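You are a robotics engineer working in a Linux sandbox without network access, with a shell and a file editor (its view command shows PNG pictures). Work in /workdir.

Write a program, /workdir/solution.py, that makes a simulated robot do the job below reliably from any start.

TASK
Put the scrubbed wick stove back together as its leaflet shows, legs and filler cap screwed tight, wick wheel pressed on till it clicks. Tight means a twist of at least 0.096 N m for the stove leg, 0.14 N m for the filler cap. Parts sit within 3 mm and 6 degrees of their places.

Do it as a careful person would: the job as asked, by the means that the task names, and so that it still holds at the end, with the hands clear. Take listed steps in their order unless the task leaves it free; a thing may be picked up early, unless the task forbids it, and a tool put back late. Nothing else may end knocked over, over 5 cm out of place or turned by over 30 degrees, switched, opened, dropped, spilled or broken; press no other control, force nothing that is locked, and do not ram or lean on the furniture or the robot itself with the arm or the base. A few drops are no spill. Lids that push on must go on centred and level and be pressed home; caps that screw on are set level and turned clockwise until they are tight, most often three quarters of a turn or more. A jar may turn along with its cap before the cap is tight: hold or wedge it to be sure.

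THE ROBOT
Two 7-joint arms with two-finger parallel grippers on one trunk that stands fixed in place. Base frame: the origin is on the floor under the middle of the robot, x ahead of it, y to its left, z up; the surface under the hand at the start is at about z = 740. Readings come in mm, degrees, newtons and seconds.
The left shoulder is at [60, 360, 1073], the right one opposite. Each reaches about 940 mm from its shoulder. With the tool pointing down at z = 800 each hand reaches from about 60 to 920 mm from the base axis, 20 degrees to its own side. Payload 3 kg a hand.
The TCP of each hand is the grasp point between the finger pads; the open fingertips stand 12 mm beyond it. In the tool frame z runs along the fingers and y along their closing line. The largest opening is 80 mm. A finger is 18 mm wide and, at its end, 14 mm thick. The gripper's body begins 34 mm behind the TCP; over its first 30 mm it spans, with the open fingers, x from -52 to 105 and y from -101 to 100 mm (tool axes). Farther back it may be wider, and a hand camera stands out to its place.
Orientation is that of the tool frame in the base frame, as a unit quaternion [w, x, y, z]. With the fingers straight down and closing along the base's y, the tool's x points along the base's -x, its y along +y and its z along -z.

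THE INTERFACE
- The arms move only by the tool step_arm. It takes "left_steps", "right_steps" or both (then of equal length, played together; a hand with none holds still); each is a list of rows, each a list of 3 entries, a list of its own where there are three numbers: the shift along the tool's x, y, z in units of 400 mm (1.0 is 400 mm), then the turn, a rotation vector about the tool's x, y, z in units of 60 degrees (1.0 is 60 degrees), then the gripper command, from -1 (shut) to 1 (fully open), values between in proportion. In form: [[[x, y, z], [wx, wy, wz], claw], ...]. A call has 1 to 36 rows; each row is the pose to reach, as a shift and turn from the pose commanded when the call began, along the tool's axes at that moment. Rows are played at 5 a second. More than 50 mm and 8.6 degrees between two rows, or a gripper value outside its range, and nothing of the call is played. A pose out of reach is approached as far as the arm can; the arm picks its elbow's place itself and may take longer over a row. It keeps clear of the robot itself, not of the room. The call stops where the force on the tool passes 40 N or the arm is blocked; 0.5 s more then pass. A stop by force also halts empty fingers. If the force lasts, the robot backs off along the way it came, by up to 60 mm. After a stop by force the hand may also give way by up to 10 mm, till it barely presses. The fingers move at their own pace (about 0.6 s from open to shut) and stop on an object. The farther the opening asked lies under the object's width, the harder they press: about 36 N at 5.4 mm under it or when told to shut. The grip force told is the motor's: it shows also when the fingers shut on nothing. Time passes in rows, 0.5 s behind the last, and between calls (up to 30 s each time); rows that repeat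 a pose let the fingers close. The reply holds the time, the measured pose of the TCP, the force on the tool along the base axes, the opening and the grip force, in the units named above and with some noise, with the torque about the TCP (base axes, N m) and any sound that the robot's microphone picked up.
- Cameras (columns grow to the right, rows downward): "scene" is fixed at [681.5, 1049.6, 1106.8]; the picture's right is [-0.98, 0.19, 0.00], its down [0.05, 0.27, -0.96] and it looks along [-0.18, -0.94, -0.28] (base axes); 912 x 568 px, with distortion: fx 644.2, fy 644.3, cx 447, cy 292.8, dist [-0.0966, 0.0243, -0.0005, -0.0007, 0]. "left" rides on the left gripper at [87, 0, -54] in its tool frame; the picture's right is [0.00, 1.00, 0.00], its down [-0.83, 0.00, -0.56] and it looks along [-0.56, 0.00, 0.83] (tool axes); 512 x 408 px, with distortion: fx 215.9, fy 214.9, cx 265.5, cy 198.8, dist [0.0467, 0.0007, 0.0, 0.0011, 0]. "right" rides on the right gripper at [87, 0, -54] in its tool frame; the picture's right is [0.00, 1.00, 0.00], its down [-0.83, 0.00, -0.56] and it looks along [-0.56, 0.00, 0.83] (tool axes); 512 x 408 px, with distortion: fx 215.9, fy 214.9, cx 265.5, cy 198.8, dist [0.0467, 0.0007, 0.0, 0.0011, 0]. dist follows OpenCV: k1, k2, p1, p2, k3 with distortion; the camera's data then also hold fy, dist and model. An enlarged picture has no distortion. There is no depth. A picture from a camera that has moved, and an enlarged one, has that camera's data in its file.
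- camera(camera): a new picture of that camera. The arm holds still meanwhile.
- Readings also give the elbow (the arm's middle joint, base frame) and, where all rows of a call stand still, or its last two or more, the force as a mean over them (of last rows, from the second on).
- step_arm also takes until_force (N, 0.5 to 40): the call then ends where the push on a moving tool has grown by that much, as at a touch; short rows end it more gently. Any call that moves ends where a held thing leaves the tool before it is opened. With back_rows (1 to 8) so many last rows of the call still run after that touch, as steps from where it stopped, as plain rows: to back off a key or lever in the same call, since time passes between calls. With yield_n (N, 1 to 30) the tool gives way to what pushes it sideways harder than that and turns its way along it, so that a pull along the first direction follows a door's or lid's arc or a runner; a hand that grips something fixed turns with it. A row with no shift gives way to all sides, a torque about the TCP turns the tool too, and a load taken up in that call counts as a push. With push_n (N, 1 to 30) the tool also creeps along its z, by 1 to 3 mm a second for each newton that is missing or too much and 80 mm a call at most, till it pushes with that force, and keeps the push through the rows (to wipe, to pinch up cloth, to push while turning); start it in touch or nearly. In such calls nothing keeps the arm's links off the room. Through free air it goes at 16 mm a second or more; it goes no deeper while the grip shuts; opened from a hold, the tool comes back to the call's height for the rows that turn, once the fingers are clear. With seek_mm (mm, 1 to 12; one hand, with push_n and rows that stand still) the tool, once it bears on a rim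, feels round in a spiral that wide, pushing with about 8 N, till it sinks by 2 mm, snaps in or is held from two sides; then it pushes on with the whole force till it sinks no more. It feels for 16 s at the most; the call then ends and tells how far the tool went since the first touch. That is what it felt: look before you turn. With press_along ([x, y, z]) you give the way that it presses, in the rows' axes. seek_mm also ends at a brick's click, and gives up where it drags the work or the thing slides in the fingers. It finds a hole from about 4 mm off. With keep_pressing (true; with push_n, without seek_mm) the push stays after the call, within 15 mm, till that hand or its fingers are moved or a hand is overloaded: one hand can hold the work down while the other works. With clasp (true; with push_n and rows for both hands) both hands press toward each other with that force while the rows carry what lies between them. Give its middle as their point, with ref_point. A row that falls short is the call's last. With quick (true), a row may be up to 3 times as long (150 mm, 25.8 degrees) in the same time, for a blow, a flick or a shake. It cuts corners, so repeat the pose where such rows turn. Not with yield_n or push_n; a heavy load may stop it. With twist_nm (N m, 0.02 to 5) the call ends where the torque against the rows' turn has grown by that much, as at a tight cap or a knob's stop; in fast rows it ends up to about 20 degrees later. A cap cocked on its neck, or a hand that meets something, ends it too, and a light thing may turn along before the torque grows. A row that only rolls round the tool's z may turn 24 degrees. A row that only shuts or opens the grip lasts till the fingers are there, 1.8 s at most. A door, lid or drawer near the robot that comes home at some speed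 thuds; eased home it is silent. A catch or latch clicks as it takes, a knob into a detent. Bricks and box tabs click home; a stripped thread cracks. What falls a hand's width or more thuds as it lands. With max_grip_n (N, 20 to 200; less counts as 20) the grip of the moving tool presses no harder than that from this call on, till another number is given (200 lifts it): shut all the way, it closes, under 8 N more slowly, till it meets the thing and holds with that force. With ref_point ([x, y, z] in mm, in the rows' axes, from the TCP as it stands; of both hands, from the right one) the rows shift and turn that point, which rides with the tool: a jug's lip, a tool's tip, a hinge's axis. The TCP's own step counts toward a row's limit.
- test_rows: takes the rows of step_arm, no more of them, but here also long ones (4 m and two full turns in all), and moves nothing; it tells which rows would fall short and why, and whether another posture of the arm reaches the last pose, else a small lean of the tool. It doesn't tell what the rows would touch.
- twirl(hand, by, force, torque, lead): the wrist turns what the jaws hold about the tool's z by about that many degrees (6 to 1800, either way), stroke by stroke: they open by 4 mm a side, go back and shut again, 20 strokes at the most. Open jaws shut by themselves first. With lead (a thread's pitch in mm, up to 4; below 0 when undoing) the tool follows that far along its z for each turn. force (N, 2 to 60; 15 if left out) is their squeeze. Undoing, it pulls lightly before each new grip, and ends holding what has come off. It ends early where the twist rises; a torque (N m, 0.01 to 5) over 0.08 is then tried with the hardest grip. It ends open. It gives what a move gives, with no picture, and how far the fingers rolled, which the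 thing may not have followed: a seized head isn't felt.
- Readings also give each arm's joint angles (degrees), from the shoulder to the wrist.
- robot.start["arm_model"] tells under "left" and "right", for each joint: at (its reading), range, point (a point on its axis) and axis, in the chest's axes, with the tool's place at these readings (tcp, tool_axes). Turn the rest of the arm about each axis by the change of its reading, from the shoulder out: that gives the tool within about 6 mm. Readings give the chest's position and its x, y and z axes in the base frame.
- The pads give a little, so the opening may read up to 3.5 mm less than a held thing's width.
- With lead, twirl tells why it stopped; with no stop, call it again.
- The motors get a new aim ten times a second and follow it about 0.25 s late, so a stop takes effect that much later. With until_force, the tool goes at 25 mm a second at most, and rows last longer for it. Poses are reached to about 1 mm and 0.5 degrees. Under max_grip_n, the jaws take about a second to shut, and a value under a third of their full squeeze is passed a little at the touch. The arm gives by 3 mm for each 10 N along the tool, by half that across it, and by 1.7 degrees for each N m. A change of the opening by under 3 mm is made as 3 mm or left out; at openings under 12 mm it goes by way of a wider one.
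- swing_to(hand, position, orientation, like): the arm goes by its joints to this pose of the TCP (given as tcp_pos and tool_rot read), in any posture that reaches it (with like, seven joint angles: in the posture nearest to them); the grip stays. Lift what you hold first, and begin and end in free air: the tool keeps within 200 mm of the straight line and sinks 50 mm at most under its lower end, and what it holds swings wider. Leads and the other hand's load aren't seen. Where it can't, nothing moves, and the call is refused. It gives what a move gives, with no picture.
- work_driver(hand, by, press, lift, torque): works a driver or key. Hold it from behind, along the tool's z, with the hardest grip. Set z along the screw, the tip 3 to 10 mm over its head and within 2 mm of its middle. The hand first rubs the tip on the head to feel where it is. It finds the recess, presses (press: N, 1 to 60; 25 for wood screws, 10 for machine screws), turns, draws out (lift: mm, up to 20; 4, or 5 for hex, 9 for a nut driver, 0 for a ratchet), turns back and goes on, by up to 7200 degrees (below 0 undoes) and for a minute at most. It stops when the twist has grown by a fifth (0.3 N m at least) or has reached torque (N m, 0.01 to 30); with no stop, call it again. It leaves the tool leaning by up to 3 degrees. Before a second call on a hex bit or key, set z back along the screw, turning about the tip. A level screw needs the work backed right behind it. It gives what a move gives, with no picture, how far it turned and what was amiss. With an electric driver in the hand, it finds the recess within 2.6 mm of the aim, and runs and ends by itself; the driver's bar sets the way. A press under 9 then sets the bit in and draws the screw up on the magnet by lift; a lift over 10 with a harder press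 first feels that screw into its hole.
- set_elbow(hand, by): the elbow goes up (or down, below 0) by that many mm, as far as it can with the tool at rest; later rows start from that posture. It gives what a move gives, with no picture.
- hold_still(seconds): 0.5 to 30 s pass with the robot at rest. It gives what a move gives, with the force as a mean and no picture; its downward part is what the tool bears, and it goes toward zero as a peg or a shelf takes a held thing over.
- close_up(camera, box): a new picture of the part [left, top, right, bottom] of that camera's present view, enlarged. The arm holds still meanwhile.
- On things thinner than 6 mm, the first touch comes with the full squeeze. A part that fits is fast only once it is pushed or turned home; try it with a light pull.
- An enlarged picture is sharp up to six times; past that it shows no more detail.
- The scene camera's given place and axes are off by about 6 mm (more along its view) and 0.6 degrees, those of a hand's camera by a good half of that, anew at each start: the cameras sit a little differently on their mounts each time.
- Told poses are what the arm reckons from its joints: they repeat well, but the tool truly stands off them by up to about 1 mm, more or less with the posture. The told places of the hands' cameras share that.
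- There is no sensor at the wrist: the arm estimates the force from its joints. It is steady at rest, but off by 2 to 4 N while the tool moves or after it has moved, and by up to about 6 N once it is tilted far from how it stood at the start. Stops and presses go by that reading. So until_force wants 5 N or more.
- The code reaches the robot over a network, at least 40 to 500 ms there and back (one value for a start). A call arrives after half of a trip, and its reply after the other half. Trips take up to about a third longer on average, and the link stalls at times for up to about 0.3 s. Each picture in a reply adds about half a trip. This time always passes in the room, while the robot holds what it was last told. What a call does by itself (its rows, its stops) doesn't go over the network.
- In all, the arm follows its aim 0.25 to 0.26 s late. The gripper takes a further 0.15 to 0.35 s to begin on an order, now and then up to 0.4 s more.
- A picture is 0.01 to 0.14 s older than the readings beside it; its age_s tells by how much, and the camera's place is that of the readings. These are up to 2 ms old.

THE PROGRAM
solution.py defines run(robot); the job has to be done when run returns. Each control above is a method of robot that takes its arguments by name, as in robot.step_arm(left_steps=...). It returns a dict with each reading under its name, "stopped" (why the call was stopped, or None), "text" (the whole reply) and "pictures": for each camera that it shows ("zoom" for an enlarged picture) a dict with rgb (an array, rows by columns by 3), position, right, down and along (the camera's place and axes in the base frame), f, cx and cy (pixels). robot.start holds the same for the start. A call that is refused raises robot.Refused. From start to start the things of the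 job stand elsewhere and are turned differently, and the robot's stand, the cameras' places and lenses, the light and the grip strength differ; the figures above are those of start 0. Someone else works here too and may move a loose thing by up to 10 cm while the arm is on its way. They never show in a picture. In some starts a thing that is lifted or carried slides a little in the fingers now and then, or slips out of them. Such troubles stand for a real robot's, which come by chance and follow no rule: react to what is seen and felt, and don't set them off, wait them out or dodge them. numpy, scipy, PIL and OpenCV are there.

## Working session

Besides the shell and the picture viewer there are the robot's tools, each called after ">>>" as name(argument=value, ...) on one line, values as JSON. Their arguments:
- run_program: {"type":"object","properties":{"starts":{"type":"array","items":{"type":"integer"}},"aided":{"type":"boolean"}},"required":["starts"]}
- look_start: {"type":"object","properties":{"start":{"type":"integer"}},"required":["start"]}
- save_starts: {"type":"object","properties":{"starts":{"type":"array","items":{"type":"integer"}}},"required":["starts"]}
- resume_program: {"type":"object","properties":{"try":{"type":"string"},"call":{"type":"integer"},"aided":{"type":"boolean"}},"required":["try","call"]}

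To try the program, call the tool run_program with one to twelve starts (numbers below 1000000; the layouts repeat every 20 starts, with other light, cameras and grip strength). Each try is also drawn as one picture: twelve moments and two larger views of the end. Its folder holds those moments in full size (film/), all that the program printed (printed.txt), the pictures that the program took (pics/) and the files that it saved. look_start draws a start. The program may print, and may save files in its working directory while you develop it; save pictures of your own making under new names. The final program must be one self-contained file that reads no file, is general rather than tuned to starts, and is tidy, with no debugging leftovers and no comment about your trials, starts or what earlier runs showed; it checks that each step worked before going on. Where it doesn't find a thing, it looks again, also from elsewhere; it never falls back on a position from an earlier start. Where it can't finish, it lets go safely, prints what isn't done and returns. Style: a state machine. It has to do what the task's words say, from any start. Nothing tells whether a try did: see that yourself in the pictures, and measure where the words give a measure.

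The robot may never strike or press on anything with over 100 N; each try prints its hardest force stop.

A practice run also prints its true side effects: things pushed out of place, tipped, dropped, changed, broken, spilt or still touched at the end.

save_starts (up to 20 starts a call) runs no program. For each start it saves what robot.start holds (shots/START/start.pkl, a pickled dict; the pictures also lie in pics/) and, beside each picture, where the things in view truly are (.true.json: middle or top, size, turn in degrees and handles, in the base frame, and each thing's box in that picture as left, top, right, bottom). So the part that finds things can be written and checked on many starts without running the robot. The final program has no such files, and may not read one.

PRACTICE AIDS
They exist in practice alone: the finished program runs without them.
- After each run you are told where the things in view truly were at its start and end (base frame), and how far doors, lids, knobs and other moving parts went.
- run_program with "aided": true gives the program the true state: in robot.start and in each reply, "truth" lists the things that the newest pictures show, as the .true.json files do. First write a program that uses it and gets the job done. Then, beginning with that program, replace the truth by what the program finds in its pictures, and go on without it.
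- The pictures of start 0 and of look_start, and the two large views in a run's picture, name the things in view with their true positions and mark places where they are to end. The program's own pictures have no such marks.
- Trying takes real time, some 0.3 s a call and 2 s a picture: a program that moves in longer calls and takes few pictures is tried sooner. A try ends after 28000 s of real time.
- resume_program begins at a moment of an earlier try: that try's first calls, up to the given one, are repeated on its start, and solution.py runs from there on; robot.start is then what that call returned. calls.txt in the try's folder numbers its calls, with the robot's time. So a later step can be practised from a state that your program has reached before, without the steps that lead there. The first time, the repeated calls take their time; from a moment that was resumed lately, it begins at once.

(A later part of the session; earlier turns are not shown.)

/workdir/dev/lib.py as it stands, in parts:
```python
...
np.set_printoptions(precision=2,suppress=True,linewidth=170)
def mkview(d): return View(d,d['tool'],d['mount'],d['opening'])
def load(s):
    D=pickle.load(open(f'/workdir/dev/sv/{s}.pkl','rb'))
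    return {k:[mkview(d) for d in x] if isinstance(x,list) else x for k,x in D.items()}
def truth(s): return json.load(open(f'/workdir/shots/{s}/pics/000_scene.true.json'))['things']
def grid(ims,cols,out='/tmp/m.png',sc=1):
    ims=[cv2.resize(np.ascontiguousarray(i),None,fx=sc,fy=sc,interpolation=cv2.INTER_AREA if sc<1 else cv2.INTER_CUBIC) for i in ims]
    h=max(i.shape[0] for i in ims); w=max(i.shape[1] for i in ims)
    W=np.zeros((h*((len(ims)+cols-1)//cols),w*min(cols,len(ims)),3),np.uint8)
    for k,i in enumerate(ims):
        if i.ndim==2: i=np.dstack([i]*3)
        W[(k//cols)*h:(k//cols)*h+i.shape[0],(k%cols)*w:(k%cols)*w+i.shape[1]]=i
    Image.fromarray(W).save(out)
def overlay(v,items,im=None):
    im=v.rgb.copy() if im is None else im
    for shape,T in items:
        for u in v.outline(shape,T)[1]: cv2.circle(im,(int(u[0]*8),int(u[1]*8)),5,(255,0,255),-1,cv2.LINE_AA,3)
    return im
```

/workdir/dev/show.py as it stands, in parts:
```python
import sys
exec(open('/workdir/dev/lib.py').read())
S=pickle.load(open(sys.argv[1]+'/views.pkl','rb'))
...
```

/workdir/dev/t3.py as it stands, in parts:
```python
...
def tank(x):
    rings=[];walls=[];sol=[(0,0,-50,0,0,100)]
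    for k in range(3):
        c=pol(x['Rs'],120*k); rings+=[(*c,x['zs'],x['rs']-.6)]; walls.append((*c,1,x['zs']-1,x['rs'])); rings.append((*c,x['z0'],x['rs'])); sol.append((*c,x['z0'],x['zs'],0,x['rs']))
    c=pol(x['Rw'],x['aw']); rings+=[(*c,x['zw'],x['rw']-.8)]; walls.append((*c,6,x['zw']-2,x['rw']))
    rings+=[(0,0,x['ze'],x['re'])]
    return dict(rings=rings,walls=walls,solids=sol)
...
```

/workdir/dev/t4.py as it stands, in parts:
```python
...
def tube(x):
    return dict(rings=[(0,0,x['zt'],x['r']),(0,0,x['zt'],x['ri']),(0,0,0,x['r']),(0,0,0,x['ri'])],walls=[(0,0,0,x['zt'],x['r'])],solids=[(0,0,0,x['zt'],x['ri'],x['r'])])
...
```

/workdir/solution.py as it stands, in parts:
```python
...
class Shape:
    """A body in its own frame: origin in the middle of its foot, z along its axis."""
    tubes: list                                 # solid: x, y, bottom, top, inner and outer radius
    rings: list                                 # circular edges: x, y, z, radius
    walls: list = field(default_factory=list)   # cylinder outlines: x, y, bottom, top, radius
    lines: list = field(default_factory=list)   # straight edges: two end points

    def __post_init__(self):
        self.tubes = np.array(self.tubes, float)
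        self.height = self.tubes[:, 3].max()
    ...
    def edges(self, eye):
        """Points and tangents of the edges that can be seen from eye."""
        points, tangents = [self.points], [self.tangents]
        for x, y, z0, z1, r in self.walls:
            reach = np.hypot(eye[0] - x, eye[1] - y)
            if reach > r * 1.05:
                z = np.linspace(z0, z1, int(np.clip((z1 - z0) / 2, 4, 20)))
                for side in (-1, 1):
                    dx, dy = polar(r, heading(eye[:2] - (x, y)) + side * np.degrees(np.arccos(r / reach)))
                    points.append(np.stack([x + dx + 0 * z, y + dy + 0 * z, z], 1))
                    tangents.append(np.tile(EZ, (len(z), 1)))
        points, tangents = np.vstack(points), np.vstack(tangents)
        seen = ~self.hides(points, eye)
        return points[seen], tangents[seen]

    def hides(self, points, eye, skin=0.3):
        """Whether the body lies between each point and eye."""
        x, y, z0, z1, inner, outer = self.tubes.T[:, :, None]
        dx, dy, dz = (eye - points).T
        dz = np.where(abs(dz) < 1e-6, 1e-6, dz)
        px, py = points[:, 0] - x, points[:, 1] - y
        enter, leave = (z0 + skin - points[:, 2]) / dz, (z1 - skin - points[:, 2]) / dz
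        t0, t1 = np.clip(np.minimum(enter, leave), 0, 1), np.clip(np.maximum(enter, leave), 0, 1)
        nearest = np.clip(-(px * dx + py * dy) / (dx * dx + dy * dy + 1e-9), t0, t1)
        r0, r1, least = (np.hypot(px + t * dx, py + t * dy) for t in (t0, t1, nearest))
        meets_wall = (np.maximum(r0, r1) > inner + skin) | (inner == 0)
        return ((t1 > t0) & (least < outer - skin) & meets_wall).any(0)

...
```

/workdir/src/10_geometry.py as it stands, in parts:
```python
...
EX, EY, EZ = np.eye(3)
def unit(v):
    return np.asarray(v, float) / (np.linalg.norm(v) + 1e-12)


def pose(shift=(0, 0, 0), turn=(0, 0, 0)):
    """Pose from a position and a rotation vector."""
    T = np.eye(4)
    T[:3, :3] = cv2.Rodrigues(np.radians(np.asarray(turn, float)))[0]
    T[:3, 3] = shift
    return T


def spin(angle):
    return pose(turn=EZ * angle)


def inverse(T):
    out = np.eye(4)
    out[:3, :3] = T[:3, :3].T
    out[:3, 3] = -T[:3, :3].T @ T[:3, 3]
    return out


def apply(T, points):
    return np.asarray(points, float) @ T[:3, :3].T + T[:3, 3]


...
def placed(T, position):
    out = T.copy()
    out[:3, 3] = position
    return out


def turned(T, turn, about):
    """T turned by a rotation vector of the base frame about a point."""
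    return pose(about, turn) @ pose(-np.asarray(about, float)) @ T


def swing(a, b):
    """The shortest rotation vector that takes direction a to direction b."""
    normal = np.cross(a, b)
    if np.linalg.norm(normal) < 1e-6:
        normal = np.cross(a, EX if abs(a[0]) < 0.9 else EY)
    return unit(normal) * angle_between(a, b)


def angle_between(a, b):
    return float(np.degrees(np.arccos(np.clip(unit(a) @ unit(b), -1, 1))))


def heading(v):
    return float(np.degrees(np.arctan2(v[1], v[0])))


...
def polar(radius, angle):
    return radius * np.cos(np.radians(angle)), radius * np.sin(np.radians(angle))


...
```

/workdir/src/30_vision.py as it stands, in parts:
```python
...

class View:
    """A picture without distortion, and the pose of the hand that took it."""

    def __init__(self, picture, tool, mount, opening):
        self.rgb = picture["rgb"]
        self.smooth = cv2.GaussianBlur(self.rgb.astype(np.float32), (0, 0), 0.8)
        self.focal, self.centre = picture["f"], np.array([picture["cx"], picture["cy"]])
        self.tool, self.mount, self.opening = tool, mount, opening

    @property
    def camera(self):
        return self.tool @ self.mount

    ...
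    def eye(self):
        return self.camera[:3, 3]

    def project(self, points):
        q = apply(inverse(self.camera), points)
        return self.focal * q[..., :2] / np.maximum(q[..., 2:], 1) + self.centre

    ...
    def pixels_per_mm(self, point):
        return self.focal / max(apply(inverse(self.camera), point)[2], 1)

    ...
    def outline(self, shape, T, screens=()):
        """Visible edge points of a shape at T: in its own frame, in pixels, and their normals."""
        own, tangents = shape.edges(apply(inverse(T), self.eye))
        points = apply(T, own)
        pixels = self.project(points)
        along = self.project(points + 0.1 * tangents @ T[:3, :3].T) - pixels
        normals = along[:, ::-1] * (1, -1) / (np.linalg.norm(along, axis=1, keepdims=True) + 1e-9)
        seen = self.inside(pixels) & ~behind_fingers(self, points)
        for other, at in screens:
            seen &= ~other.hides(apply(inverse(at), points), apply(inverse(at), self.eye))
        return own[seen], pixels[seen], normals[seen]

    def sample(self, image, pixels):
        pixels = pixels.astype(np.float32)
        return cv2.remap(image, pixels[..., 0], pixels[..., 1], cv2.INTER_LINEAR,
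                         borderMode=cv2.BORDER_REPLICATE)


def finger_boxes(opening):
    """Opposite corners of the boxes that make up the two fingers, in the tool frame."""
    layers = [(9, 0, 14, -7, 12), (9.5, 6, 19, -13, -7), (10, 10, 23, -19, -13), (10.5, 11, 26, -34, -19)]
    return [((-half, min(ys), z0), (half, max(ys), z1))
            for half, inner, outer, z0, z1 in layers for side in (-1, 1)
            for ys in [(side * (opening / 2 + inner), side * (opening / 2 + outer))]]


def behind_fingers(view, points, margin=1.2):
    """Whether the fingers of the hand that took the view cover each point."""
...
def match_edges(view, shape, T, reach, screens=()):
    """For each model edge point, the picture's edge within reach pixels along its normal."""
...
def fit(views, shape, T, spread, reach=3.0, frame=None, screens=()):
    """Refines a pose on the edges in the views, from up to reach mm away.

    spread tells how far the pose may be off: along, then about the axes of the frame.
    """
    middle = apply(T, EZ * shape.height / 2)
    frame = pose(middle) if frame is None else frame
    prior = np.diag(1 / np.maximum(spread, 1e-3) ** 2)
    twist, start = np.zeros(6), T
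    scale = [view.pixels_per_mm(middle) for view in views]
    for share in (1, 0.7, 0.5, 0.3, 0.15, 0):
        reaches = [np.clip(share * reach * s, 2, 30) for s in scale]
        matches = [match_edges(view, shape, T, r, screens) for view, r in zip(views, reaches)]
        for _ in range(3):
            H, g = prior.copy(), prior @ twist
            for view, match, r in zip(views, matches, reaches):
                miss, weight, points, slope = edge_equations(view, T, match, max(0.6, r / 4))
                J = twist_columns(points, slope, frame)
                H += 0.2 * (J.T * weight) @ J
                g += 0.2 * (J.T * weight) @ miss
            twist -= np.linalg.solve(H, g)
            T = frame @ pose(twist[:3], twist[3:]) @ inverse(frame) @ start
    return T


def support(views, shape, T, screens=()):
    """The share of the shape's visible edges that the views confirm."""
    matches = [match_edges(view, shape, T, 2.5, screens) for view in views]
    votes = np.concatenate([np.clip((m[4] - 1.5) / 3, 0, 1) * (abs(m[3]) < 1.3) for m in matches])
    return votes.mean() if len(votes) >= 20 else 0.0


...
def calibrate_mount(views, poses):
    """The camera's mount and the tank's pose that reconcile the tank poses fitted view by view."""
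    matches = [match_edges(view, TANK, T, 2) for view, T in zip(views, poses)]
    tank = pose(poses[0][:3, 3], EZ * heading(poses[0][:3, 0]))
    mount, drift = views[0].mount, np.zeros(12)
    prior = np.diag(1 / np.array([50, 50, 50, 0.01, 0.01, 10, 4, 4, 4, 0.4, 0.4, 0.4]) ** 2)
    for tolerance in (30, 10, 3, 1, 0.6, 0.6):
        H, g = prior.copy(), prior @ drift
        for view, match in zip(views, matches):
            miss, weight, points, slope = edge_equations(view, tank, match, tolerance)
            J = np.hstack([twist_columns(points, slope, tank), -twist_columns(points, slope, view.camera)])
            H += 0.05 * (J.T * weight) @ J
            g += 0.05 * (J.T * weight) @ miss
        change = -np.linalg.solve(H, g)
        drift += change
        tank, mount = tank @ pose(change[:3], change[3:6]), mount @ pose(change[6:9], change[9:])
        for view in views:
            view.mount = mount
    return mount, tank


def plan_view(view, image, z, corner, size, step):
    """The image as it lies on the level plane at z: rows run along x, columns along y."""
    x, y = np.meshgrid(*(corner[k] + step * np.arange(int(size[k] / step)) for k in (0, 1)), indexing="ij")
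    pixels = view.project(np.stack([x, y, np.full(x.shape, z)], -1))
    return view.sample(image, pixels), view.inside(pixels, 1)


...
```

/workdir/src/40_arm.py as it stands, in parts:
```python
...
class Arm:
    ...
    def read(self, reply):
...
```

View /tmp/m.png

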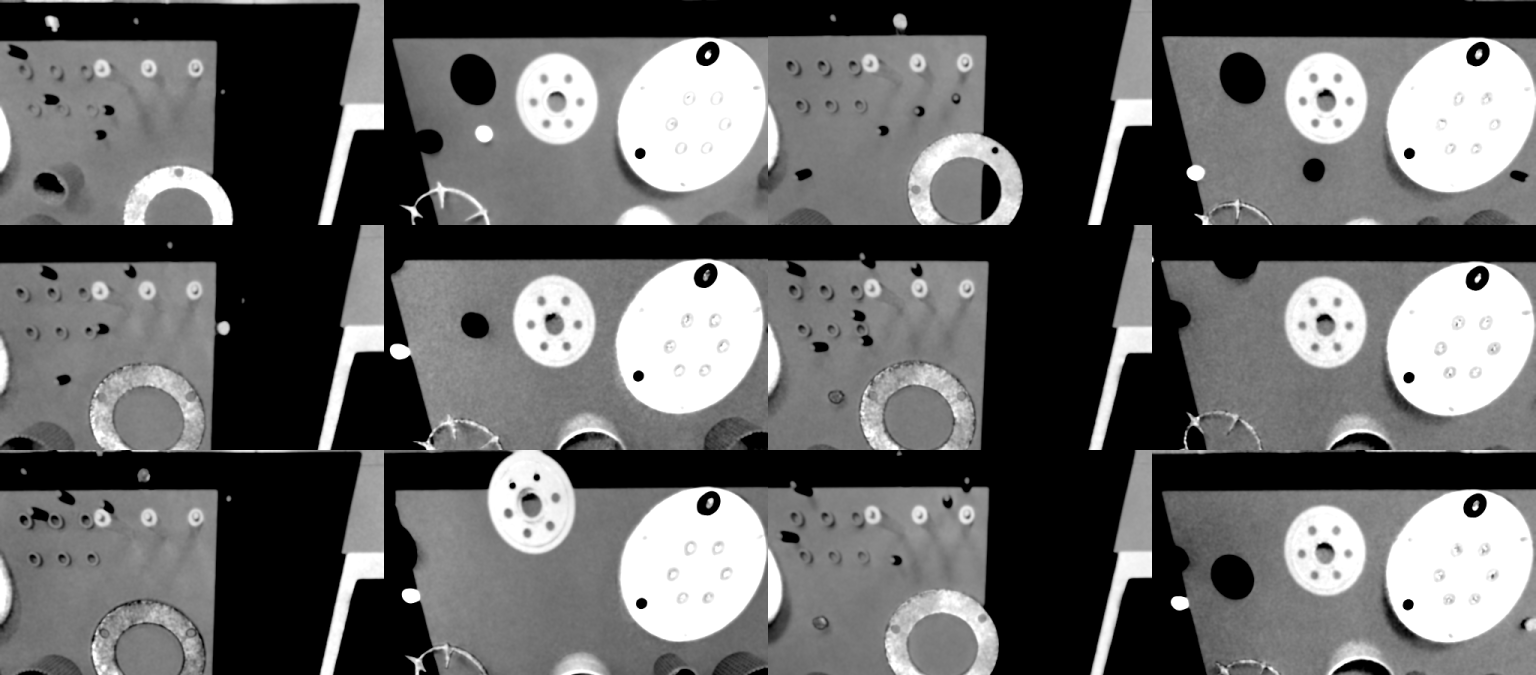

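```bash
cd /workdir && cat > src/20_parts.py <<'E'


# ---------------------------------------------------------------------------------------- parts


def circle(x, y, z, radius, count):
    angles = np.arange(count) * 360 / count
    return np.column_stack([*polar(radius, angles), 0 * angles]) + (x, y, z)


@dataclass(eq=False)
class Shape:
    """A body in its own frame: origin in the middle of its foot, z along its axis."""
    tubes: list                                 # solid: x, y, bottom, top, inner and outer radius
    rings: list                                 # circular edges: x, y, z, radius
    walls: list = field(default_factory=list)   # cylinder outlines: x, y, bottom, top, radius
    lines: list = field(default_factory=list)   # straight edges: two end points
    paint: list = field(default_factory=list)   # circles that show its colour: z, radius

    def __post_init__(self):
        self.tubes = np.array(self.tubes, float)
        self.height = self.tubes[:, 3].max()
        self.radius = (np.hypot(self.tubes[:, 0], self.tubes[:, 1]) + self.tubes[:, 5]).max()
        self.middle = EZ * self.height / 2
        points, tangents = [], []
        for x, y, z, r in self.rings:
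            spokes = circle(0, 0, 0, 1, int(np.clip(2 * r + 20, 24, 120)))
            points.append(r * spokes + (x, y, z))
            tangents.append(np.cross(EZ, spokes))
        for a, b in self.lines:
            points.append(np.linspace(a, b, 10))
            tangents.append(np.tile(unit(np.subtract(b, a)), (10, 1)))
        self.points, self.tangents = np.vstack(points), np.vstack(tangents)
        self.painted = np.vstack([np.zeros((0, 3))] + [circle(0, 0, z, r, 10 if r else 1) for z, r in self.paint])
        self.hull = np.vstack([circle(x, y, z, outer, 16 if outer > 5 else 1)
                               for x, y, z0, z1, _, outer in self.tubes for z in (z0, z1)])
        self.surface = np.vstack([circle(x, y, z, r, int(9 * r) + 1) for x, y, z0, z1, inner, outer in self.tubes
                                  for r, z in self.section(z0, z1, inner, outer)])

    @staticmethod
    def section(z0, z1, inner, outer):
        """Radii and heights, under a millimetre apart, round the section of a tube."""
        radii, heights = (np.linspace(a, b, int((b - a) / 0.7) + 2) for a, b in ((inner, outer), (z0, z1)))
        return [*product(radii, (z0, z1)), *product([outer], heights)]

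    def edges(self, eye):
        """Points and tangents of the edges that can be seen from eye."""
        points, tangents = [self.points], [self.tangents]
        for x, y, z0, z1, r in self.walls:
            reach = np.hypot(eye[0] - x, eye[1] - y)
            if reach > r * 1.05:
                z = np.linspace(z0, z1, int(np.clip((z1 - z0) / 2, 4, 20)))
                for side in (-1, 1):
                    dx, dy = polar(r, heading(eye[:2] - (x, y)) + side * np.degrees(np.arccos(r / reach)))
                    points.append(np.stack([x + dx + 0 * z, y + dy + 0 * z, z], 1))
                    tangents.append(np.tile(EZ, (len(z), 1)))
        points, tangents = np.vstack(points), np.vstack(tangents)
        seen = ~self.hides(points, eye)
        return points[seen], tangents[seen]

    def hides(self, points, eye, skin=0.3):
        """Whether the body lies between each point and eye."""
        x, y, z0, z1, inner, outer = self.tubes.T[:, :, None]
        dx, dy, dz = (eye - points).T
        dz = np.where(abs(dz) < 1e-6, 1e-6, dz)
        px, py = points[:, 0] - x, points[:, 1] - y
        enter, leave = (z0 + skin - points[:, 2]) / dz, (z1 - skin - points[:, 2]) / dz
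        t0, t1 = np.clip(np.minimum(enter, leave), 0, 1), np.clip(np.maximum(enter, leave), 0, 1)
        nearest = np.clip(-(px * dx + py * dy) / (dx * dx + dy * dy + 1e-9), t0, t1)
        r0, r1, least = (np.hypot(px + t * dx, py + t * dy) for t in (t0, t1, nearest))
        meets_wall = (np.maximum(r0, r1) > inner + skin) | (inner == 0)
        return ((t1 > t0) & (least < outer - skin) & meets_wall).any(0)


def sleeve_shape(inner, outer, height):
    return Shape(tubes=[(0, 0, 0, height, inner, outer)],
                 rings=[(0, 0, z, r) for z in (0, height) for r in (inner, outer)],
                 walls=[(0, 0, 2, height - 2, outer)], paint=[(height * k, inner) for k in (0.25, 0.7)])


@dataclass(eq=False)
class Kind:
    """What is known of a sort of part."""
    name: str
    shape: Shape
    tint: str
    tilts: tuple = (0,)         # how it may rest, in degrees from upright
    period: float = 0           # the yaw after which it looks the same; 0 if it is round


MAT_THICKNESS = 10.0
TANK_TOP = 52.0
WICK_TUBES = [polar(37, 30 + 60 * k) for k in range(6)]
STUDS = [polar(90, 120 * k) for k in range(3)]
NECK = polar(83, 180)
SPINDLE = polar(84, -60)

TANK = Kind("tank", Shape(
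    tubes=[(0, 0, 0, TANK_TOP - 3, 0, 104.5), (0, 0, 0, TANK_TOP, 0, 100), (*NECK, TANK_TOP, 66, 8.5, 11),
           (*SPINDLE, TANK_TOP, 56, 0, 7), (*SPINDLE, TANK_TOP, 67, 0, 3)]
    + [(*c, TANK_TOP, 72, 6.5, 9.15) for c in WICK_TUBES] + [(*c, TANK_TOP, 63, 0, 2.8) for c in STUDS],
    rings=[(*NECK, 66.1, 10.95)] + [(*c, 72, 9.15) for c in WICK_TUBES]), "green")
SOCKET = Kind("socket on the mat", Shape(
    tubes=[(0, 0, 0, 10, 7, 10)], rings=[(0, 0, 10, 7), (0, 0, 10, 10)], paint=[(10, 8.5)]), "white")

STRAINER = Kind("fuel strainer", Shape(
    tubes=[(0, 0, 0, 11.6, 0, 7.4), (0, 0, 11.6, 22.3, 6.7, 10.73)],
    rings=[(0, 0, 22.3, 6.7), (0, 0, 21.5, 10.7), (0, 0, 11.6, 10.7), (0, 0, 0.3, 7)],
    walls=[(0, 0, 12, 21, 10.73), (0, 0, 1, 11, 7.4)], paint=[(4, 0), (8, 0), (17, 8)]),
    "blue", tilts=(0, 20, 73, 95, 180))
WHEEL = Kind("wick wheel", Shape(
    tubes=[(0, 0, 0, 4.5, 0, 6.8), (0, 0, 4.5, 18, 0, 12.8), (0, 0, 18, 19.5, 0, 11)],
    rings=[(0, 0, 19.5, 11), (0, 0, 18, 12.8), (0, 0, 4.5, 12.8), (0, 0, 0, 6.8)],
    walls=[(0, 0, 5, 17.5, 12.8), (0, 0, 0.5, 4, 6.8)], paint=[(2, 0), (7, 10), (16, 10)]),
    "black", tilts=(0, 30, 60, 90, 155, 180))
CAP = Kind("filler cap", Shape(
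    tubes=[(0, 0, 0, 23, 0, 15.55), (0, 0, 23, 24, 0, 14.7)],
    rings=[(0, 0, 24, 14.7), (0, 0, 0, 15.3)], walls=[(0, 0, 2, 22, 15.7)], paint=[(4, 12), (20, 12)]),
    "red", tilts=(0, 25, 90))
HOLDER = Kind("wick holder", Shape(
    tubes=[(0, 0, 0, 34, 0, 6), (0, 0, 34, 40, 0, 4.2)],
    rings=[(0, 0, 40, 4.2), (0, 0, 34, 6), (0, 0, 0, 6)], walls=[(0, 0, 1, 33, 6)],
    paint=[(z, 0) for z in range(3, 30, 4)]), "brass", tilts=(0, 75, 90, 105))
TROUGH = Kind("wick trough", Shape(
    tubes=[(0, 0, 0, 4.3, 19, 64.2), (0, 0, 0, 12.5, 51.6, 53.4), (0, 0, 0, 14, 19, 24.3),
           (0, 0, 0, 24.4, 18.9, 21.9)],
    rings=[(0, 0, 4.3, 64.2), (0, 0, 12.5, 51.6), (0, 0, 12.5, 53.4), (0, 0, 24.4, 18.9), (0, 0, 24.4, 21.9)]
    + [(*c, 4.4, 6.9) for c in WICK_TUBES], paint=[(4.3, 47), (4.3, 60)]), "steel", period=60)
LEG = Kind("leg", Shape(
    tubes=[(0, 0, 0, 135.2, 0, 8.94), (0, 0, 135.2, 146, 0, 3.86)],
    rings=[(0, 0, 135.2, 8.3), (0, 0, 135.2, 3.86), (0, 0, 146, 2.7)],
    walls=[(0, 0, 100, 134, 8.94), (0, 0, 136, 143, 3.86)], paint=[(135, 6)] + [(z, 0) for z in range(5, 120, 6)]),
    "steel", tilts=(0, 90))
NARROW_SLEEVE = Kind("narrow sleeve", sleeve_shape(26, 28.5, 70), "grey", tilts=(0, 18, 90))
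WIDE_SLEEVE = Kind("wide sleeve", sleeve_shape(46.5, 49, 72), "grey", tilts=(0, 10))
JACKET = Kind("jacket", sleeve_shape(56.4, 58.9, 96.3), "green", tilts=(0, 8))
SPREADER = Kind("flame spreader", Shape(
    tubes=[(0, 0, 0, 7.6, 0, 24), (0, 0, 7.6, 10, 0, 31), (0, 0, 10, 25, 0, 7)],
    rings=[(0, 0, 7.6, 31), (0, 0, 10, 31), (0, 0, 25, 6.3)], walls=[(0, 0, 11, 24, 7)],
    paint=[(10, 14), (10, 27)]), "brass", tilts=(0, 20))
PLATE = Kind("top plate", Shape(
    tubes=[(0, 0, 0, 2.7, 61.25, 106.8), (0, 0, 0, 14.6, 104.3, 106.8), (0, 0, 0, 7, 61.25, 64)],
    rings=[(0, 0, z, 106.8) for z in (0, 14.6)] + [(0, 0, z, 61.25) for z in (0, 7)]
    + [(*c, 2.7, 4.9) for c in STUDS], paint=[(3, 67), (3, 100)]), "black", period=120)
STAND = Kind("pot stand", Shape(
    tubes=[(0, 0, 0, 14.6, 68, 74.5)]
    + [(*polar(r, 60 * k), 14.6, 32, 0, 4) for k in range(6) for r in range(41, 92, 7)],
    rings=[(0, 0, z, r) for z in (0, 14.6) for r in (68, 74.5)],
    lines=[apply(spin(60 * k), [(40, y, 32), (90, y, 32)]) for k in range(6) for y in (-3, 3)],
    paint=[(8, 71)]), "black", period=60)

STOCK = {PLATE: 1, JACKET: 1, STAND: 1, TROUGH: 1, WIDE_SLEEVE: 1, NARROW_SLEEVE: 1, SPREADER: 1,
         CAP: 1, STRAINER: 1, LEG: 3, WHEEL: 1, HOLDER: 6, SOCKET: 6}


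@dataclass(eq=False)
class Thing:
    kind: Kind
    pose: np.ndarray
    seated: bool = False

    @property
    def shape(self):
        return self.kind.shape

    @property
    def middle(self):
        return apply(self.pose, self.shape.middle)

    @property
    def tilt(self):
        return angle_between(self.pose[:3, 2], EZ)
E
python3 - <<'E'
p='/workdir/src/30_vision.py'
s=open(p).read()
s=s.replace('''class View:
    """A picture without distortion, and the pose of the hand that took it."""

    def __init__(self, picture, tool, mount, opening):
''','''# Ranges of log(red / green), log(blue / green) and brightness, with the mat taken as white.
TINTS = {"blue": ((-9, -0.2), (0.25, 9), (0.1, 9)), "red": ((0.6, 9), (-0.6, 9), (0.15, 9)),
         "brass": ((0, 0.5), (-9, -0.55), (0.25, 9)), "green": ((-9, -0.15), (-9, -0.05), (0.05, 9)),
         "black": ((-0.25, 0.25), (-0.3, 0.3), (0, 0.42)), "steel": ((-0.15, 0), (0.04, 0.25), (0.5, 9)),
         "grey": ((-0.08, 0.13), (-0.25, 0.05), (0.12, 0.7)), "white": ((-0.08, 0.08), (-0.1, 0.06), (0.6, 9))}


class View:
    """A picture without distortion, and the pose of the hand that took it."""

    def __init__(self, picture, tool, mount, opening, white):
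''').replace('''        self.tool, self.mount, self.opening = tool, mount, opening
''','''        self.tool, self.mount, self.opening, self.white = tool, mount, opening, white
        self.masks = {}
''').replace('''        for other, at in screens:
            seen &= ~other.hides(apply(inverse(at), points), apply(inverse(at), self.eye))
        return own[seen], pixels[seen], normals[seen]
''','''        seen[seen] = ~self.screened(points[seen], screens)
        return own[seen], pixels[seen], normals[seen]

    def screened(self, points, screens):
        """Whether one of the things stands between each point and the camera."""
        hidden = np.zeros(len(points), bool)
        rays = points - self.eye
        rays /= np.linalg.norm(rays, axis=1, keepdims=True)
        for thing in screens:
            aside = np.linalg.norm(np.cross(rays, thing.middle - self.eye), axis=1)
            near = aside < np.hypot(thing.shape.radius, thing.shape.height / 2)
            if near.any():
                back = inverse(thing.pose)
                hidden[near] |= thing.shape.hides(apply(back, points[near]), apply(back, self.eye))
        return hidden

    def mask(self, tint):
        if tint not in self.masks:
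            balanced = cv2.GaussianBlur(self.smooth, (0, 0), 0.7) / self.white
            balanced = balanced / np.percentile(balanced.max(2), 80) + 0.025
            red, green, blue = np.moveaxis(balanced, 2, 0)
            traits = np.log(red / green), np.log(blue / green), balanced.max(2)
            inside = [(low <= trait) & (trait <= high) for trait, (low, high) in zip(traits, TINTS[tint])]
            self.masks[tint] = np.all(inside, 0).astype(np.float32)
        return self.masks[tint]
''').replace('''        pixels = pixels.astype(np.float32)
        return cv2.remap(image, pixels[..., 0], pixels[..., 1], cv2.INTER_LINEAR,
                         borderMode=cv2.BORDER_REPLICATE)
''','''        """The image's values at an array of pixels of any shape."""
        flat = pixels.reshape(-1, 2).astype(np.float32)
        rows = np.pad(flat, ((0, 256 - len(flat) % 256), (0, 0))).reshape(-1, 256, 2)
        values = cv2.remap(image, rows, None, cv2.INTER_LINEAR, borderMode=cv2.BORDER_REPLICATE)
        return values.reshape(-1, *image.shape[2:])[:len(flat)].reshape(pixels.shape[:-1] + image.shape[2:])
''').replace('''def finger_boxes''','''def white_of(views):
    """The colour of the mat, which is the palest large thing in the views."""
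    colours = np.vstack([view.smooth.reshape(-1, 3) for view in views])
    paleness = colours.min(1)
    low, high = np.percentile(paleness, (72, 92))
    return np.median(colours[(low <= paleness) & (paleness <= high)], 0)


def finger_boxes''').replace("match_edges(view, TANK, T, 2)","match_edges(view, TANK.shape, T, 2)")
open(p,'w').write(s)
p='/workdir/dev/lib.py'
s=open(p).read()
s=s.replace("d['opening'])","d['opening'],d.get('white',np.ones(3,np.float32)))").replace("    return {k:[mkview(d) for d in x] if isinstance(x,list) else x for k,x in D.items()}","""    D={k:[mkview(d) for d in x] if isinstance(x,list) else x for k,x in D.items()}
    for side in('left','right'):
        w=white_of(D['survey'+side])
        for v in D['survey'+side]+D['cal'+side]: v.white=w
    return D""")
open(p,'w').write(s)
E
cat > src/32_bench.py <<'E'


# ---------------------------------------------------------------------------------------- bench


class Relief:
    """The height of everything on the bench, in cells of a millimetre."""

    def __init__(self, corner, heights):
        self.corner, self.heights = corner, heights

    def cells(self, points):
        rows, columns = (np.clip(points[..., k] - self.corner[k] + 0.5, 0, self.heights.shape[k] - 1).astype(int)
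                         for k in (0, 1))
        return rows, columns

    def under(self, points):
        return self.heights[self.cells(points)]

    def with_things(self, things):
        heights = self.heights.copy()
        for thing in things:
            points = apply(thing.pose, thing.shape.surface)
            np.maximum.at(heights, self.cells(points), points[:, 2].astype(np.float32))
        return Relief(self.corner, heights)

    def widened(self, margin):
        disc = cv2.getStructuringElement(cv2.MORPH_ELLIPSE, (2 * margin + 1,) * 2)
        return Relief(self.corner, cv2.dilate(self.heights, disc))

    def resting(self, shape, T, shifts):
        """The level shifts of T, each given the height that sets the shape down on the relief."""
        points = apply(T, shape.hull) + shifts[:, None] * (1, 1, 0)
        return np.column_stack([shifts[:, :2], (self.under(points) - points[..., 2]).max(1)])


class Bench:
    """The table with its mat, the tank, and the things as they were last seen."""

    def __init__(self, tank, views):
        self.tank = Thing(TANK, tank, seated=True)
        self.things = [self.tank]
        self.table = tank[2, 3] - MAT_THICKNESS
        corner, size = np.round(tank[:2, 3]) - (350, 750), (900, 1500)
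        votes = sum(np.prod(plan_view(view, view.mask("white"), tank[2, 3], corner, size, 1), 0) for view in views)
        pale = cv2.morphologyEx((votes > 0.9).astype(np.uint8), cv2.MORPH_OPEN, np.ones((21, 21)))
        pale |= Relief(corner, np.zeros(size, np.float32)).with_things(self.things).heights > 0
        labels = ndimage.label(pale)[0]
        rows, columns = ndimage.find_objects(labels)[labels[350, 750] - 1]
        self.mat = corner + [(rows.start, columns.start), (rows.stop, columns.stop)]
        heights = np.full(size, self.table, np.float32)
        heights[rows, columns] += MAT_THICKNESS
        self.ground = Relief(corner, heights)

    def others(self, thing):
        return [other for other in self.things if other is not thing]

    def spots(self, step):
        """A grid over the mat and the table around it."""
        (x0, y0), (x1, y1) = self.mat + [(-70, -190), (60, 190)]
        return np.array([(x, y, 0) for x in np.arange(x0, x1, step) for y in np.arange(y0, y1, step)])


def turns_at(kind, tilt):
    """The orientations to try for a kind of part that rests at a tilt."""
    shape = kind.shape
    sweep = max(shape.height / 2, shape.radius) * np.sin(np.radians(tilt))
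    headings = np.linspace(0, 360, int(np.clip(1.3 * sweep, 8, 60)) if sweep > 1 else 1, endpoint=False)
    return [spin(angle) @ pose(turn=EY * tilt) for angle in headings]


def painted(kind, T):
    """Points of a part that show its tint; steel shows it only where it faces up."""
    points = apply(T, kind.shape.painted)
    return points[points[:, 2] > points[:, 2].max() - 15] if kind.tint == "steel" else points


def best_two(scores):
    """The mean of the two best views' scores."""
    return np.sort(scores, 0)[-2:].mean(0)


def contrast_merit(view, shape, T, shifts):
    """How well the outline lies on the picture's edges, for each shift of T."""
    merit = np.zeros(len(shifts))
    _, tiles = np.unique(shifts[:, :2] // 100 @ (1, 1000), return_inverse=True)
    for tile in range(tiles.max() + 1):
        chosen = tiles == tile
        own, _, normals = view.outline(shape, pose(shifts[chosen].mean(0)) @ T)
        if len(own) >= 20:
            keep = np.linspace(0, len(own) - 1, 48).astype(int)
            pixels = view.project(apply(T, own[keep]) + shifts[chosen, None])
            across = normals[keep] * max(1.5, 1.2 * view.pixels_per_mm(shifts[chosen][0] + T[:3, 3]))
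            contrast = view.sample(view.smooth, pixels + across) - view.sample(view.smooth, pixels - across)
            merit[chosen] = np.sqrt(np.minimum(np.linalg.norm(contrast, axis=2) / 50, 1)).mean(1)
    return merit


def guesses(views, kind, relief, spots):
    """Poses at which a part would rest on the relief and match the views, the likeliest first."""
    masks = [view.mask(kind.tint) for view in views]
    gaps = [cv2.distanceTransform((mask == 0).astype(np.uint8), cv2.DIST_L2, 3) for mask in masks]
    found = []
    for tilt in kind.tilts:
        turns = [placed(T, -painted(kind, T).mean(0)) for T in turns_at(kind, tilt)]
        centres = spots + EZ * (relief.under(spots) - apply(turns[0], kind.shape.hull)[:, 2].min())[:, None]
        span = np.linalg.norm(painted(kind, turns[0]), axis=1).min() + 5
        near = [view.sample(gap, view.project(centres)) < span * view.pixels_per_mm(centres.mean(0))
                for view, gap in zip(views, gaps)]
        seen = [view.inside(view.project(centres)) for view in views]
        likely = spots[best_two(np.logical_and(near, seen)) == 1]
        for T in turns:
            shifts = relief.resting(kind.shape, T, likely)
            pixels = [view.project(painted(kind, T) + shifts[:, None]) for view in views]
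            colour = np.array([(view.sample(mask, at) * view.inside(at)).mean(1)
                               for view, mask, at in zip(views, masks, pixels)])
            keep = best_two(colour) > 0.4
            if keep.any():
                edges = [contrast_merit(view, kind.shape, T, shifts[keep]) for view in views]
                merit = best_two(np.sqrt(colour[:, keep]) * edges)
                found += [(merit[k], pose(shifts[keep][k]) @ T) for k in np.argsort(-merit)[:200]]
    return [T for _, T in sorted(found, key=lambda entry: -entry[0])]


def settle(views, kind, T, screens, reach=4.0):
    """The pose of a part that rests near T; upright, unless it clearly leans."""
    shape = kind.shape
    T = fit(views, shape, T, (6, 6, 6, 8, 8, 0), reach, screens=screens)
    if kind.period:
        yaws = np.arange(0, kind.period, 2.5)
        T = max((T @ spin(yaw) for yaw in yaws), key=lambda T: support(views, shape, T, screens))
        T = fit(views, shape, T, (3, 3, 3, 3, 3, 3), 2.5, screens=screens)
    if T[2, 2] > 0.96 and shape.radius * np.hypot(T[0, 2], T[1, 2]) < 1.6:
        T = turned(T, swing(T[:3, 2], EZ), apply(T, shape.middle))
        T = fit(views, shape, T, (2, 2, 2, 0, 0, 2 * bool(kind.period)), 1.5, screens=screens)
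    return T


def likeness(views, kind, T, screens):
    """How well the two best views confirm both the edges and the colour of a part, from 0 to 1."""
    scores = []
    for view in views:
        points = painted(kind, T)
        pixels = view.project(points)
        seen = view.inside(pixels) & ~view.screened(points, screens) & ~behind_fingers(view, points)
        colour = view.sample(view.mask(kind.tint), pixels[seen]).sum() / max(seen.sum(), len(seen) / 2)
        scores.append(support([view], kind.shape, T, screens) * np.sqrt(colour))
    return float(best_two(scores))


def search(views, kind, bench, known, spots, count):
    """Up to count things of a kind that the views show at the spots, beside the known ones."""
    shape, rated, tried = kind.shape, [], []
    for T in guesses(views, kind, bench.ground.with_things(known), spots):
        middle = apply(T, shape.middle)
        axes = [axis for at, axis in tried if np.linalg.norm(at - middle) < max(shape.radius, 15)]
        if len(axes) < 4 and all(angle_between(axis, T[:3, 2]) > 25 for axis in axes):
            tried.append((middle, T[:3, 2]))
            T = settle(views, kind, T, known)
            rated.append((likeness(views, kind, T, known), Thing(kind, T)))
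            if len(tried) >= 4 * count + 4:
                break
    found = []
    for score, thing in sorted(rated, key=lambda entry: -entry[0]):
        thing.score = score
        if all(np.linalg.norm(thing.middle - other.middle) > 2 * shape.radius for other in found):
            found.append(thing)
    return found
E
python3 - <<'E'
p='/workdir/src/30_vision.py'
s=open(p).read()
s=s.replace('''    middle = apply(T, EZ * shape.height / 2)
    frame = pose(middle) if frame is None else frame
''','''    middle = apply(T, shape.middle)
    frame = placed(T, middle) if frame is None else frame
''')
open(p,'w').write(s)
E
cat > dev/tsearch.py <<'E'
exec(open('/workdir/dev/lib.py').read())
NAMES={'brass wick holder':HOLDER,'wick trough':TROUGH,'narrow flame sleeve':NARROW_SLEEVE,'wide flame sleeve':WIDE_SLEEVE,'chimney jacket':JACKET,'flame spreader':SPREADER,'stove top plate':PLATE,'pot stand':STAND,'fuel strainer':STRAINER,'stove leg':LEG}
for s in eval(sys.argv[1]):
    D=load(s); views=D['surveyleft']+D['surveyright']; tank=D['tankright']
    b=Bench(tank,views); print(s,'mat',(b.mat-tank[:2,3]).round(0).tolist())
    spots=b.spots(2.5); tr=truth(s)
    for kind,n in STOCK.items():
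        t0=time.time(); f=search(views,kind,b,b.things,spots,n); b.things+=f[:n]
        errs=[]
        for t in tr:
            if NAMES[t['name']] is kind and f:
                g=min(f[:n],key=lambda g:np.linalg.norm(g.middle-t['centre'])); errs.append((round(float(np.linalg.norm(g.middle-t['centre'])),1),round(g.tilt),t['tilt']))
        bad=[e for e in errs if e[0]>3.5 or abs(e[1]-e[2])>7]
        if len(sys.argv)>2 or bad or len(f)<n or f[n-1].score<.45 or (len(f)>n and f[n].score>f[n-1].score-.15):
            print(f'  {kind.name:16s} {time.time()-t0:.1f}s',np.array([g.score for g in f[:n+1]]),bad if len(sys.argv)<3 else errs)
    grid([overlay(v,[(t.shape,t.pose) for t in b.things[1:]]) for v in views],2,f'/tmp/s{s}.png',1.3)
E
python3 dev/tsearch.py "[0,8]" v
```

```text
0 mat [[-116.0, -438.0], [245.0, 441.0]]
  top plate        1.3s [0.85] [(2.2, 0, 0)]
  jacket           5.0s [0.77 0.27] [(1.1, 0, 0)]
  pot stand        2.3s [0.84 0.25] [(1.8, 0, 0)]
  wick trough      0.9s [0.85] [(0.6, 0, 0)]
  wide sleeve      8.5s [0.81 0.28] [(0.8, 0, 0)]
  narrow sleeve    38.4s [0.7  0.53] [(125.5, 92, 0)]
  flame spreader   1.2s [0.98] [(0.6, 0, 0)]
  filler cap       1.2s [0.92] []
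  fuel strainer    1.2s [0.98] [(1.6, 0, 0)]
  leg              6.2s [0.94 0.92 0.57 0.55] [(0.9, 0, 0), (0.8, 0, 0)]
  wick wheel       26.5s [0.78 0.63] []
  wick holder      4.5s [0.7  0.63 0.59 0.57 0.55 0.52 0.51] [(123.5, 0, 0), (163.6, 0, 0), (146.8, 0, 0), (180.0, 0, 0), (3.0, 0, 0), (171.2, 0, 0)]
  socket on the mat 2.3s [1.   1.   1.   1.   0.95 0.53 0.52] []
8 mat [[-116.0, -441.0], [246.0, 439.0]]
  top plate        2.5s [0.84 0.32] [(2.2, 0, 0)]
  jacket           5.8s [0.74 0.28] [(2.0, 0, 0)]
  pot stand        2.5s [0.9  0.29] [(2.2, 0, 0)]
  wick trough      1.0s [0.92] [(1.8, 0, 0)]
  wide sleeve      11.8s [0.72 0.37] [(2.1, 0, 0)]
  narrow sleeve    41.8s [0.74 0.74] [(7.0, 23, 21)]
  flame spreader   1.0s [0.57] [(5.3, 5, 19)]
  filler cap       1.2s [0.97] []
  fuel strainer    1.6s [0.94] [(2.1, 12, 0)]
  leg              5.5s [0.71 0.62 0.61 0.59] [(46.3, 0, 0), (4.7, 0, 0)]
  wick wheel       20.7s [0.71 0.57] []
  wick holder      4.4s [0.62 0.58 0.55 0.53 0.52 0.52 0.49] [(87.8, 0, 0), (66.6, 0, 0), (146.7, 0, 0), (5.3, 0, 0), (4.5, 0, 0), (157.6, 0, 90)]
  socket on the mat 2.7s [0.83 0.81 0.79 0.77 0.77 0.76 0.46] []
```

View /tmp/s0.png

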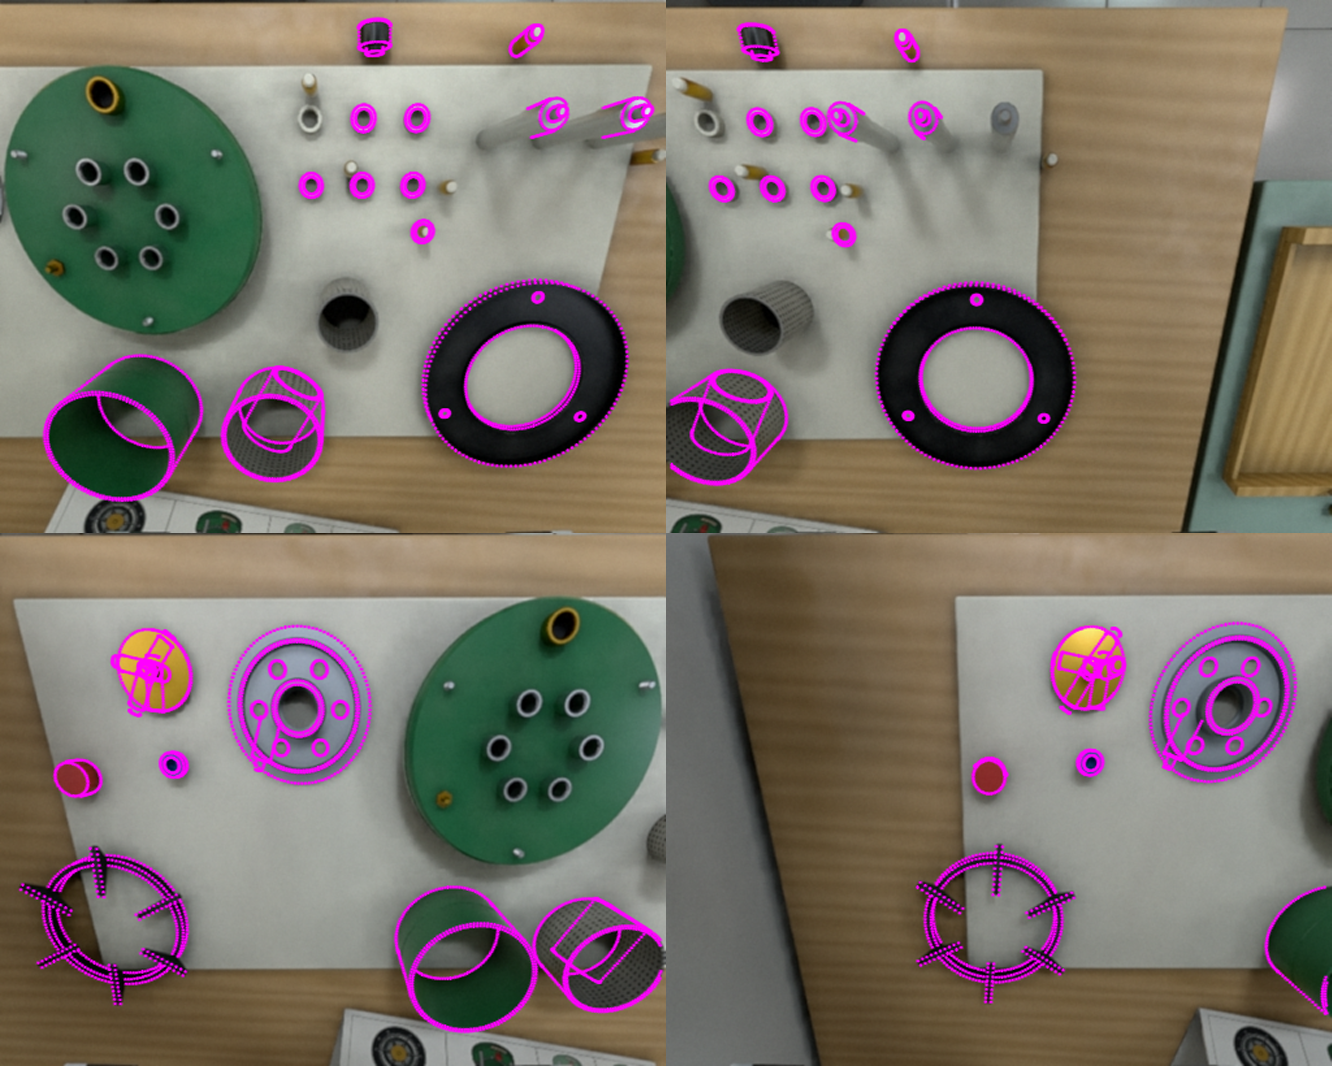

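```bash
cd /workdir && python3 - <<'E'
p='/workdir/src/30_vision.py'
s=open(p).read()
a=s.index("# Ranges of log"); b=s.index("class View")
s=s[:a]+'''# Ranges of log(red / blue), log(green^2 / (red * blue)) and brightness, with the mat taken as white.
TINTS = {"blue": ((-9, -0.5), (-0.4, 0.4), (0.1, 9)), "red": ((0.5, 9), (-9, -0.4), (0.15, 9)),
         "brass": ((0.3, 9), (0.2, 9), (0.25, 9)), "green": ((-9, 0.25), (0.25, 9), (0.05, 9)),
         "black": ((-0.4, 0.4), (-0.3, 0.25), (0, 0.42)), "steel": ((-0.35, -0.06), (-0.2, 0.1), (0.5, 9)),
         "grey": ((-0.05, 0.25), (-0.1, 0.12), (0.1, 0.68)), "white": ((-0.08, 0.14), (-0.1, 0.12), (0.6, 9))}


'''+s[b:]
s=s.replace('''            balanced = cv2.GaussianBlur(self.smooth, (0, 0), 0.7) / self.white
''','''            balanced = self.smooth / self.white
''').replace("traits = np.log(red / green), np.log(blue / green), balanced.max(2)","traits = np.log(red / blue), np.log(green ** 2 / (red * blue)), balanced.max(2)")
s=s.replace('''    def sample(self''','''    def unclaimed(self, tint, things):
        """The mask of a tint, without the pixels that known things of a like tint cover."""
        mask = self.mask(tint).copy()
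        for thing in things:
            if thing.kind.tint == tint or {thing.kind.tint, tint} == {"black", "grey"}:
                pixels = self.project(apply(thing.pose, thing.shape.surface))
                free = np.ones_like(mask)
                columns, rows = np.round(pixels[self.inside(pixels, 0)]).astype(int).T
                free[rows, columns] = 0
                mask *= cv2.erode(free, np.ones((2 * int(min(self.pixels_per_mm(thing.middle), 12)) + 3,) * 2))
        return mask

    def sample(self''')
open(p,'w').write(s)
p='/workdir/src/32_bench.py'
s=open(p).read()
a=s.index("def guesses"); b=s.index("def settle")
s=s[:a]+'''def guesses(views, masks, kind, relief, spots):
    """Poses at which a part would rest on the relief and match the views, the likeliest first."""
    gaps = [cv2.distanceTransform((mask == 0).astype(np.uint8), cv2.DIST_L2, 3) for mask in masks]
    found = []
    for tilt in kind.tilts:
        turns = [placed(T, -painted(kind, T).mean(0)) for T in turns_at(kind, tilt)]
        centres = spots + EZ * (relief.under(spots) - apply(turns[0], kind.shape.hull)[:, 2].min())[:, None]
        span = np.linalg.norm(painted(kind, turns[0]), axis=1).min() + 6
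        near = [(view.sample(gap, at) < span * view.pixels_per_mm(centres.mean(0))) & view.inside(at, 0)
                for view, gap in zip(views, gaps) for at in [view.project(centres)]]
        likely = spots[best_two(near) == 1]
        for T in turns:
            shifts = relief.resting(kind.shape, T, likely)
            colour = np.array([(view.sample(mask, at) * view.inside(at)).mean(1) for view, mask in zip(views, masks)
                               for at in [view.project(painted(kind, T) + shifts[:, None])]])
            keep = np.argsort(-best_two(colour))[:min(1500, (best_two(colour) > 0.3).sum())]
            if len(keep):
                edges = [contrast_merit(view, kind.shape, T, shifts[keep]) for view in views]
                merit = best_two(np.sqrt(colour[:, keep]) * edges)
                found += [(merit[k], T, shifts[keep[k]]) for k in np.argsort(-merit)[:300]]
    return (pose(shift) @ T for _, T, shift in sorted(found, key=lambda entry: -entry[0]))


'''+s[b:]
s=s.replace("def likeness(views, kind, T, screens):","def likeness(views, masks, kind, T, screens):").replace('''    for view in views:
        points = painted''','''    for view, mask in zip(views, masks):
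        points = painted''').replace("view.sample(view.mask(kind.tint), pixels[seen])","view.sample(mask, pixels[seen])")
s=s.replace('''    for T in guesses(views, kind, bench''','''    masks = [view.unclaimed(kind.tint, known) for view in views]
    for T in guesses(views, masks, kind, bench''').replace("likeness(views, kind, T, known)","likeness(views, masks, kind, T, known)")
open(p,'w').write(s)
p='/workdir/dev/tsearch.py'
s=open(p).read()
s=s.replace("b.things,spots,n)","b.things,b.spots(np.clip(kind.shape.radius/6,2.5,4.5)),n)")
open(p,'w').write(s)
E
python3 dev/tsearch.py "[0,8]" v
```

```text
0 mat [[-116.0, -438.0], [245.0, 441.0]]
  top plate        1.3s [0.86 0.24] [(2.2, 0, 0)]
  jacket           2.2s [0.79] [(1.1, 0, 0)]
  pot stand        2.3s [0.84 0.27] [(1.8, 0, 0)]
  wick trough      1.2s [0.85] [(0.6, 0, 0)]
  wide sleeve      3.8s [0.79 0.28] [(0.8, 0, 0)]
  narrow sleeve    9.0s [0.49 0.45] [(0.9, 0, 0)]
  flame spreader   2.1s [0.98] [(0.6, 0, 0)]
  filler cap       1.4s [0.92] []
  fuel strainer    1.7s [0.93] [(3.0, 14, 0)]
  leg              1.0s [0.92 0.91 0.17] [(0.9, 0, 0), (0.8, 0, 0)]
  wick wheel       6.0s [0.77 0.55] []
  wick holder      6.0s [0.73 0.72 0.69 0.64 0.51 0.46 0.41] [(4.0, 0, 0), (5.8, 0, 0), (146.8, 0, 0), (5.2, 0, 0), (3.0, 0, 0), (70.2, 0, 0)]
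  socket on the mat 3.8s [0.47 0.47 0.46 0.42 0.39 0.37 0.35] []
8 mat [[-116.0, -441.0], [246.0, 439.0]]
  top plate        0.9s [0.84 0.3 ] [(2.2, 0, 0)]
  jacket           1.9s [0.74] [(2.0, 0, 0)]
  pot stand        1.7s [0.88 0.05] [(2.2, 0, 0)]
  wick trough      1.7s [0.92] [(1.8, 0, 0)]
  wide sleeve      4.0s [0.72 0.34] [(2.8, 0, 0)]
  narrow sleeve    10.1s [0.72] [(6.9, 23, 21)]
  flame spreader   1.7s [0.61 0.24] [(7.9, 16, 19)]
  filler cap       2.0s [0.97] []
  fuel strainer    1.6s [0.92] [(2.1, 12, 0)]
  leg              2.0s [0.7  0.41 0.27 0.19] [(6.1, 0, 0), (4.7, 0, 0)]
  wick wheel       6.4s [0.7  0.59] []
  wick holder      9.6s [0.73 0.62 0.61 0.6  0.6  0.58 0.56] [(4.8, 0, 0), (66.6, 0, 0), (106.3, 0, 0), (5.3, 0, 0), (4.5, 0, 0), (157.6, 0, 90)]
  socket on the mat 4.8s [0.46 0.42 0.41 0.4  0.4  0.39 0.39] []
```

```bash
cd /workdir && cat > /tmp/a.py <<'E'
exec(open('/workdir/dev/lib.py').read())
D=load(8); ims=[]
for v in D['surveyleft']:
    ims.append(v.rgb[:260]); m=np.dstack([v.mask('brass'),v.mask('grey')*.5,v.mask('steel')])*255; ims.append(m.astype(np.uint8)[:260])
ims+= [np.array(Image.open('/tmp/s8.png').resize((1024,820)))[:260,k*512:k*512+512] for k in (0,1)]
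grid(ims,2,sc=1.5)
E
python3 /tmp/a.py
```

```text
(no output)
```

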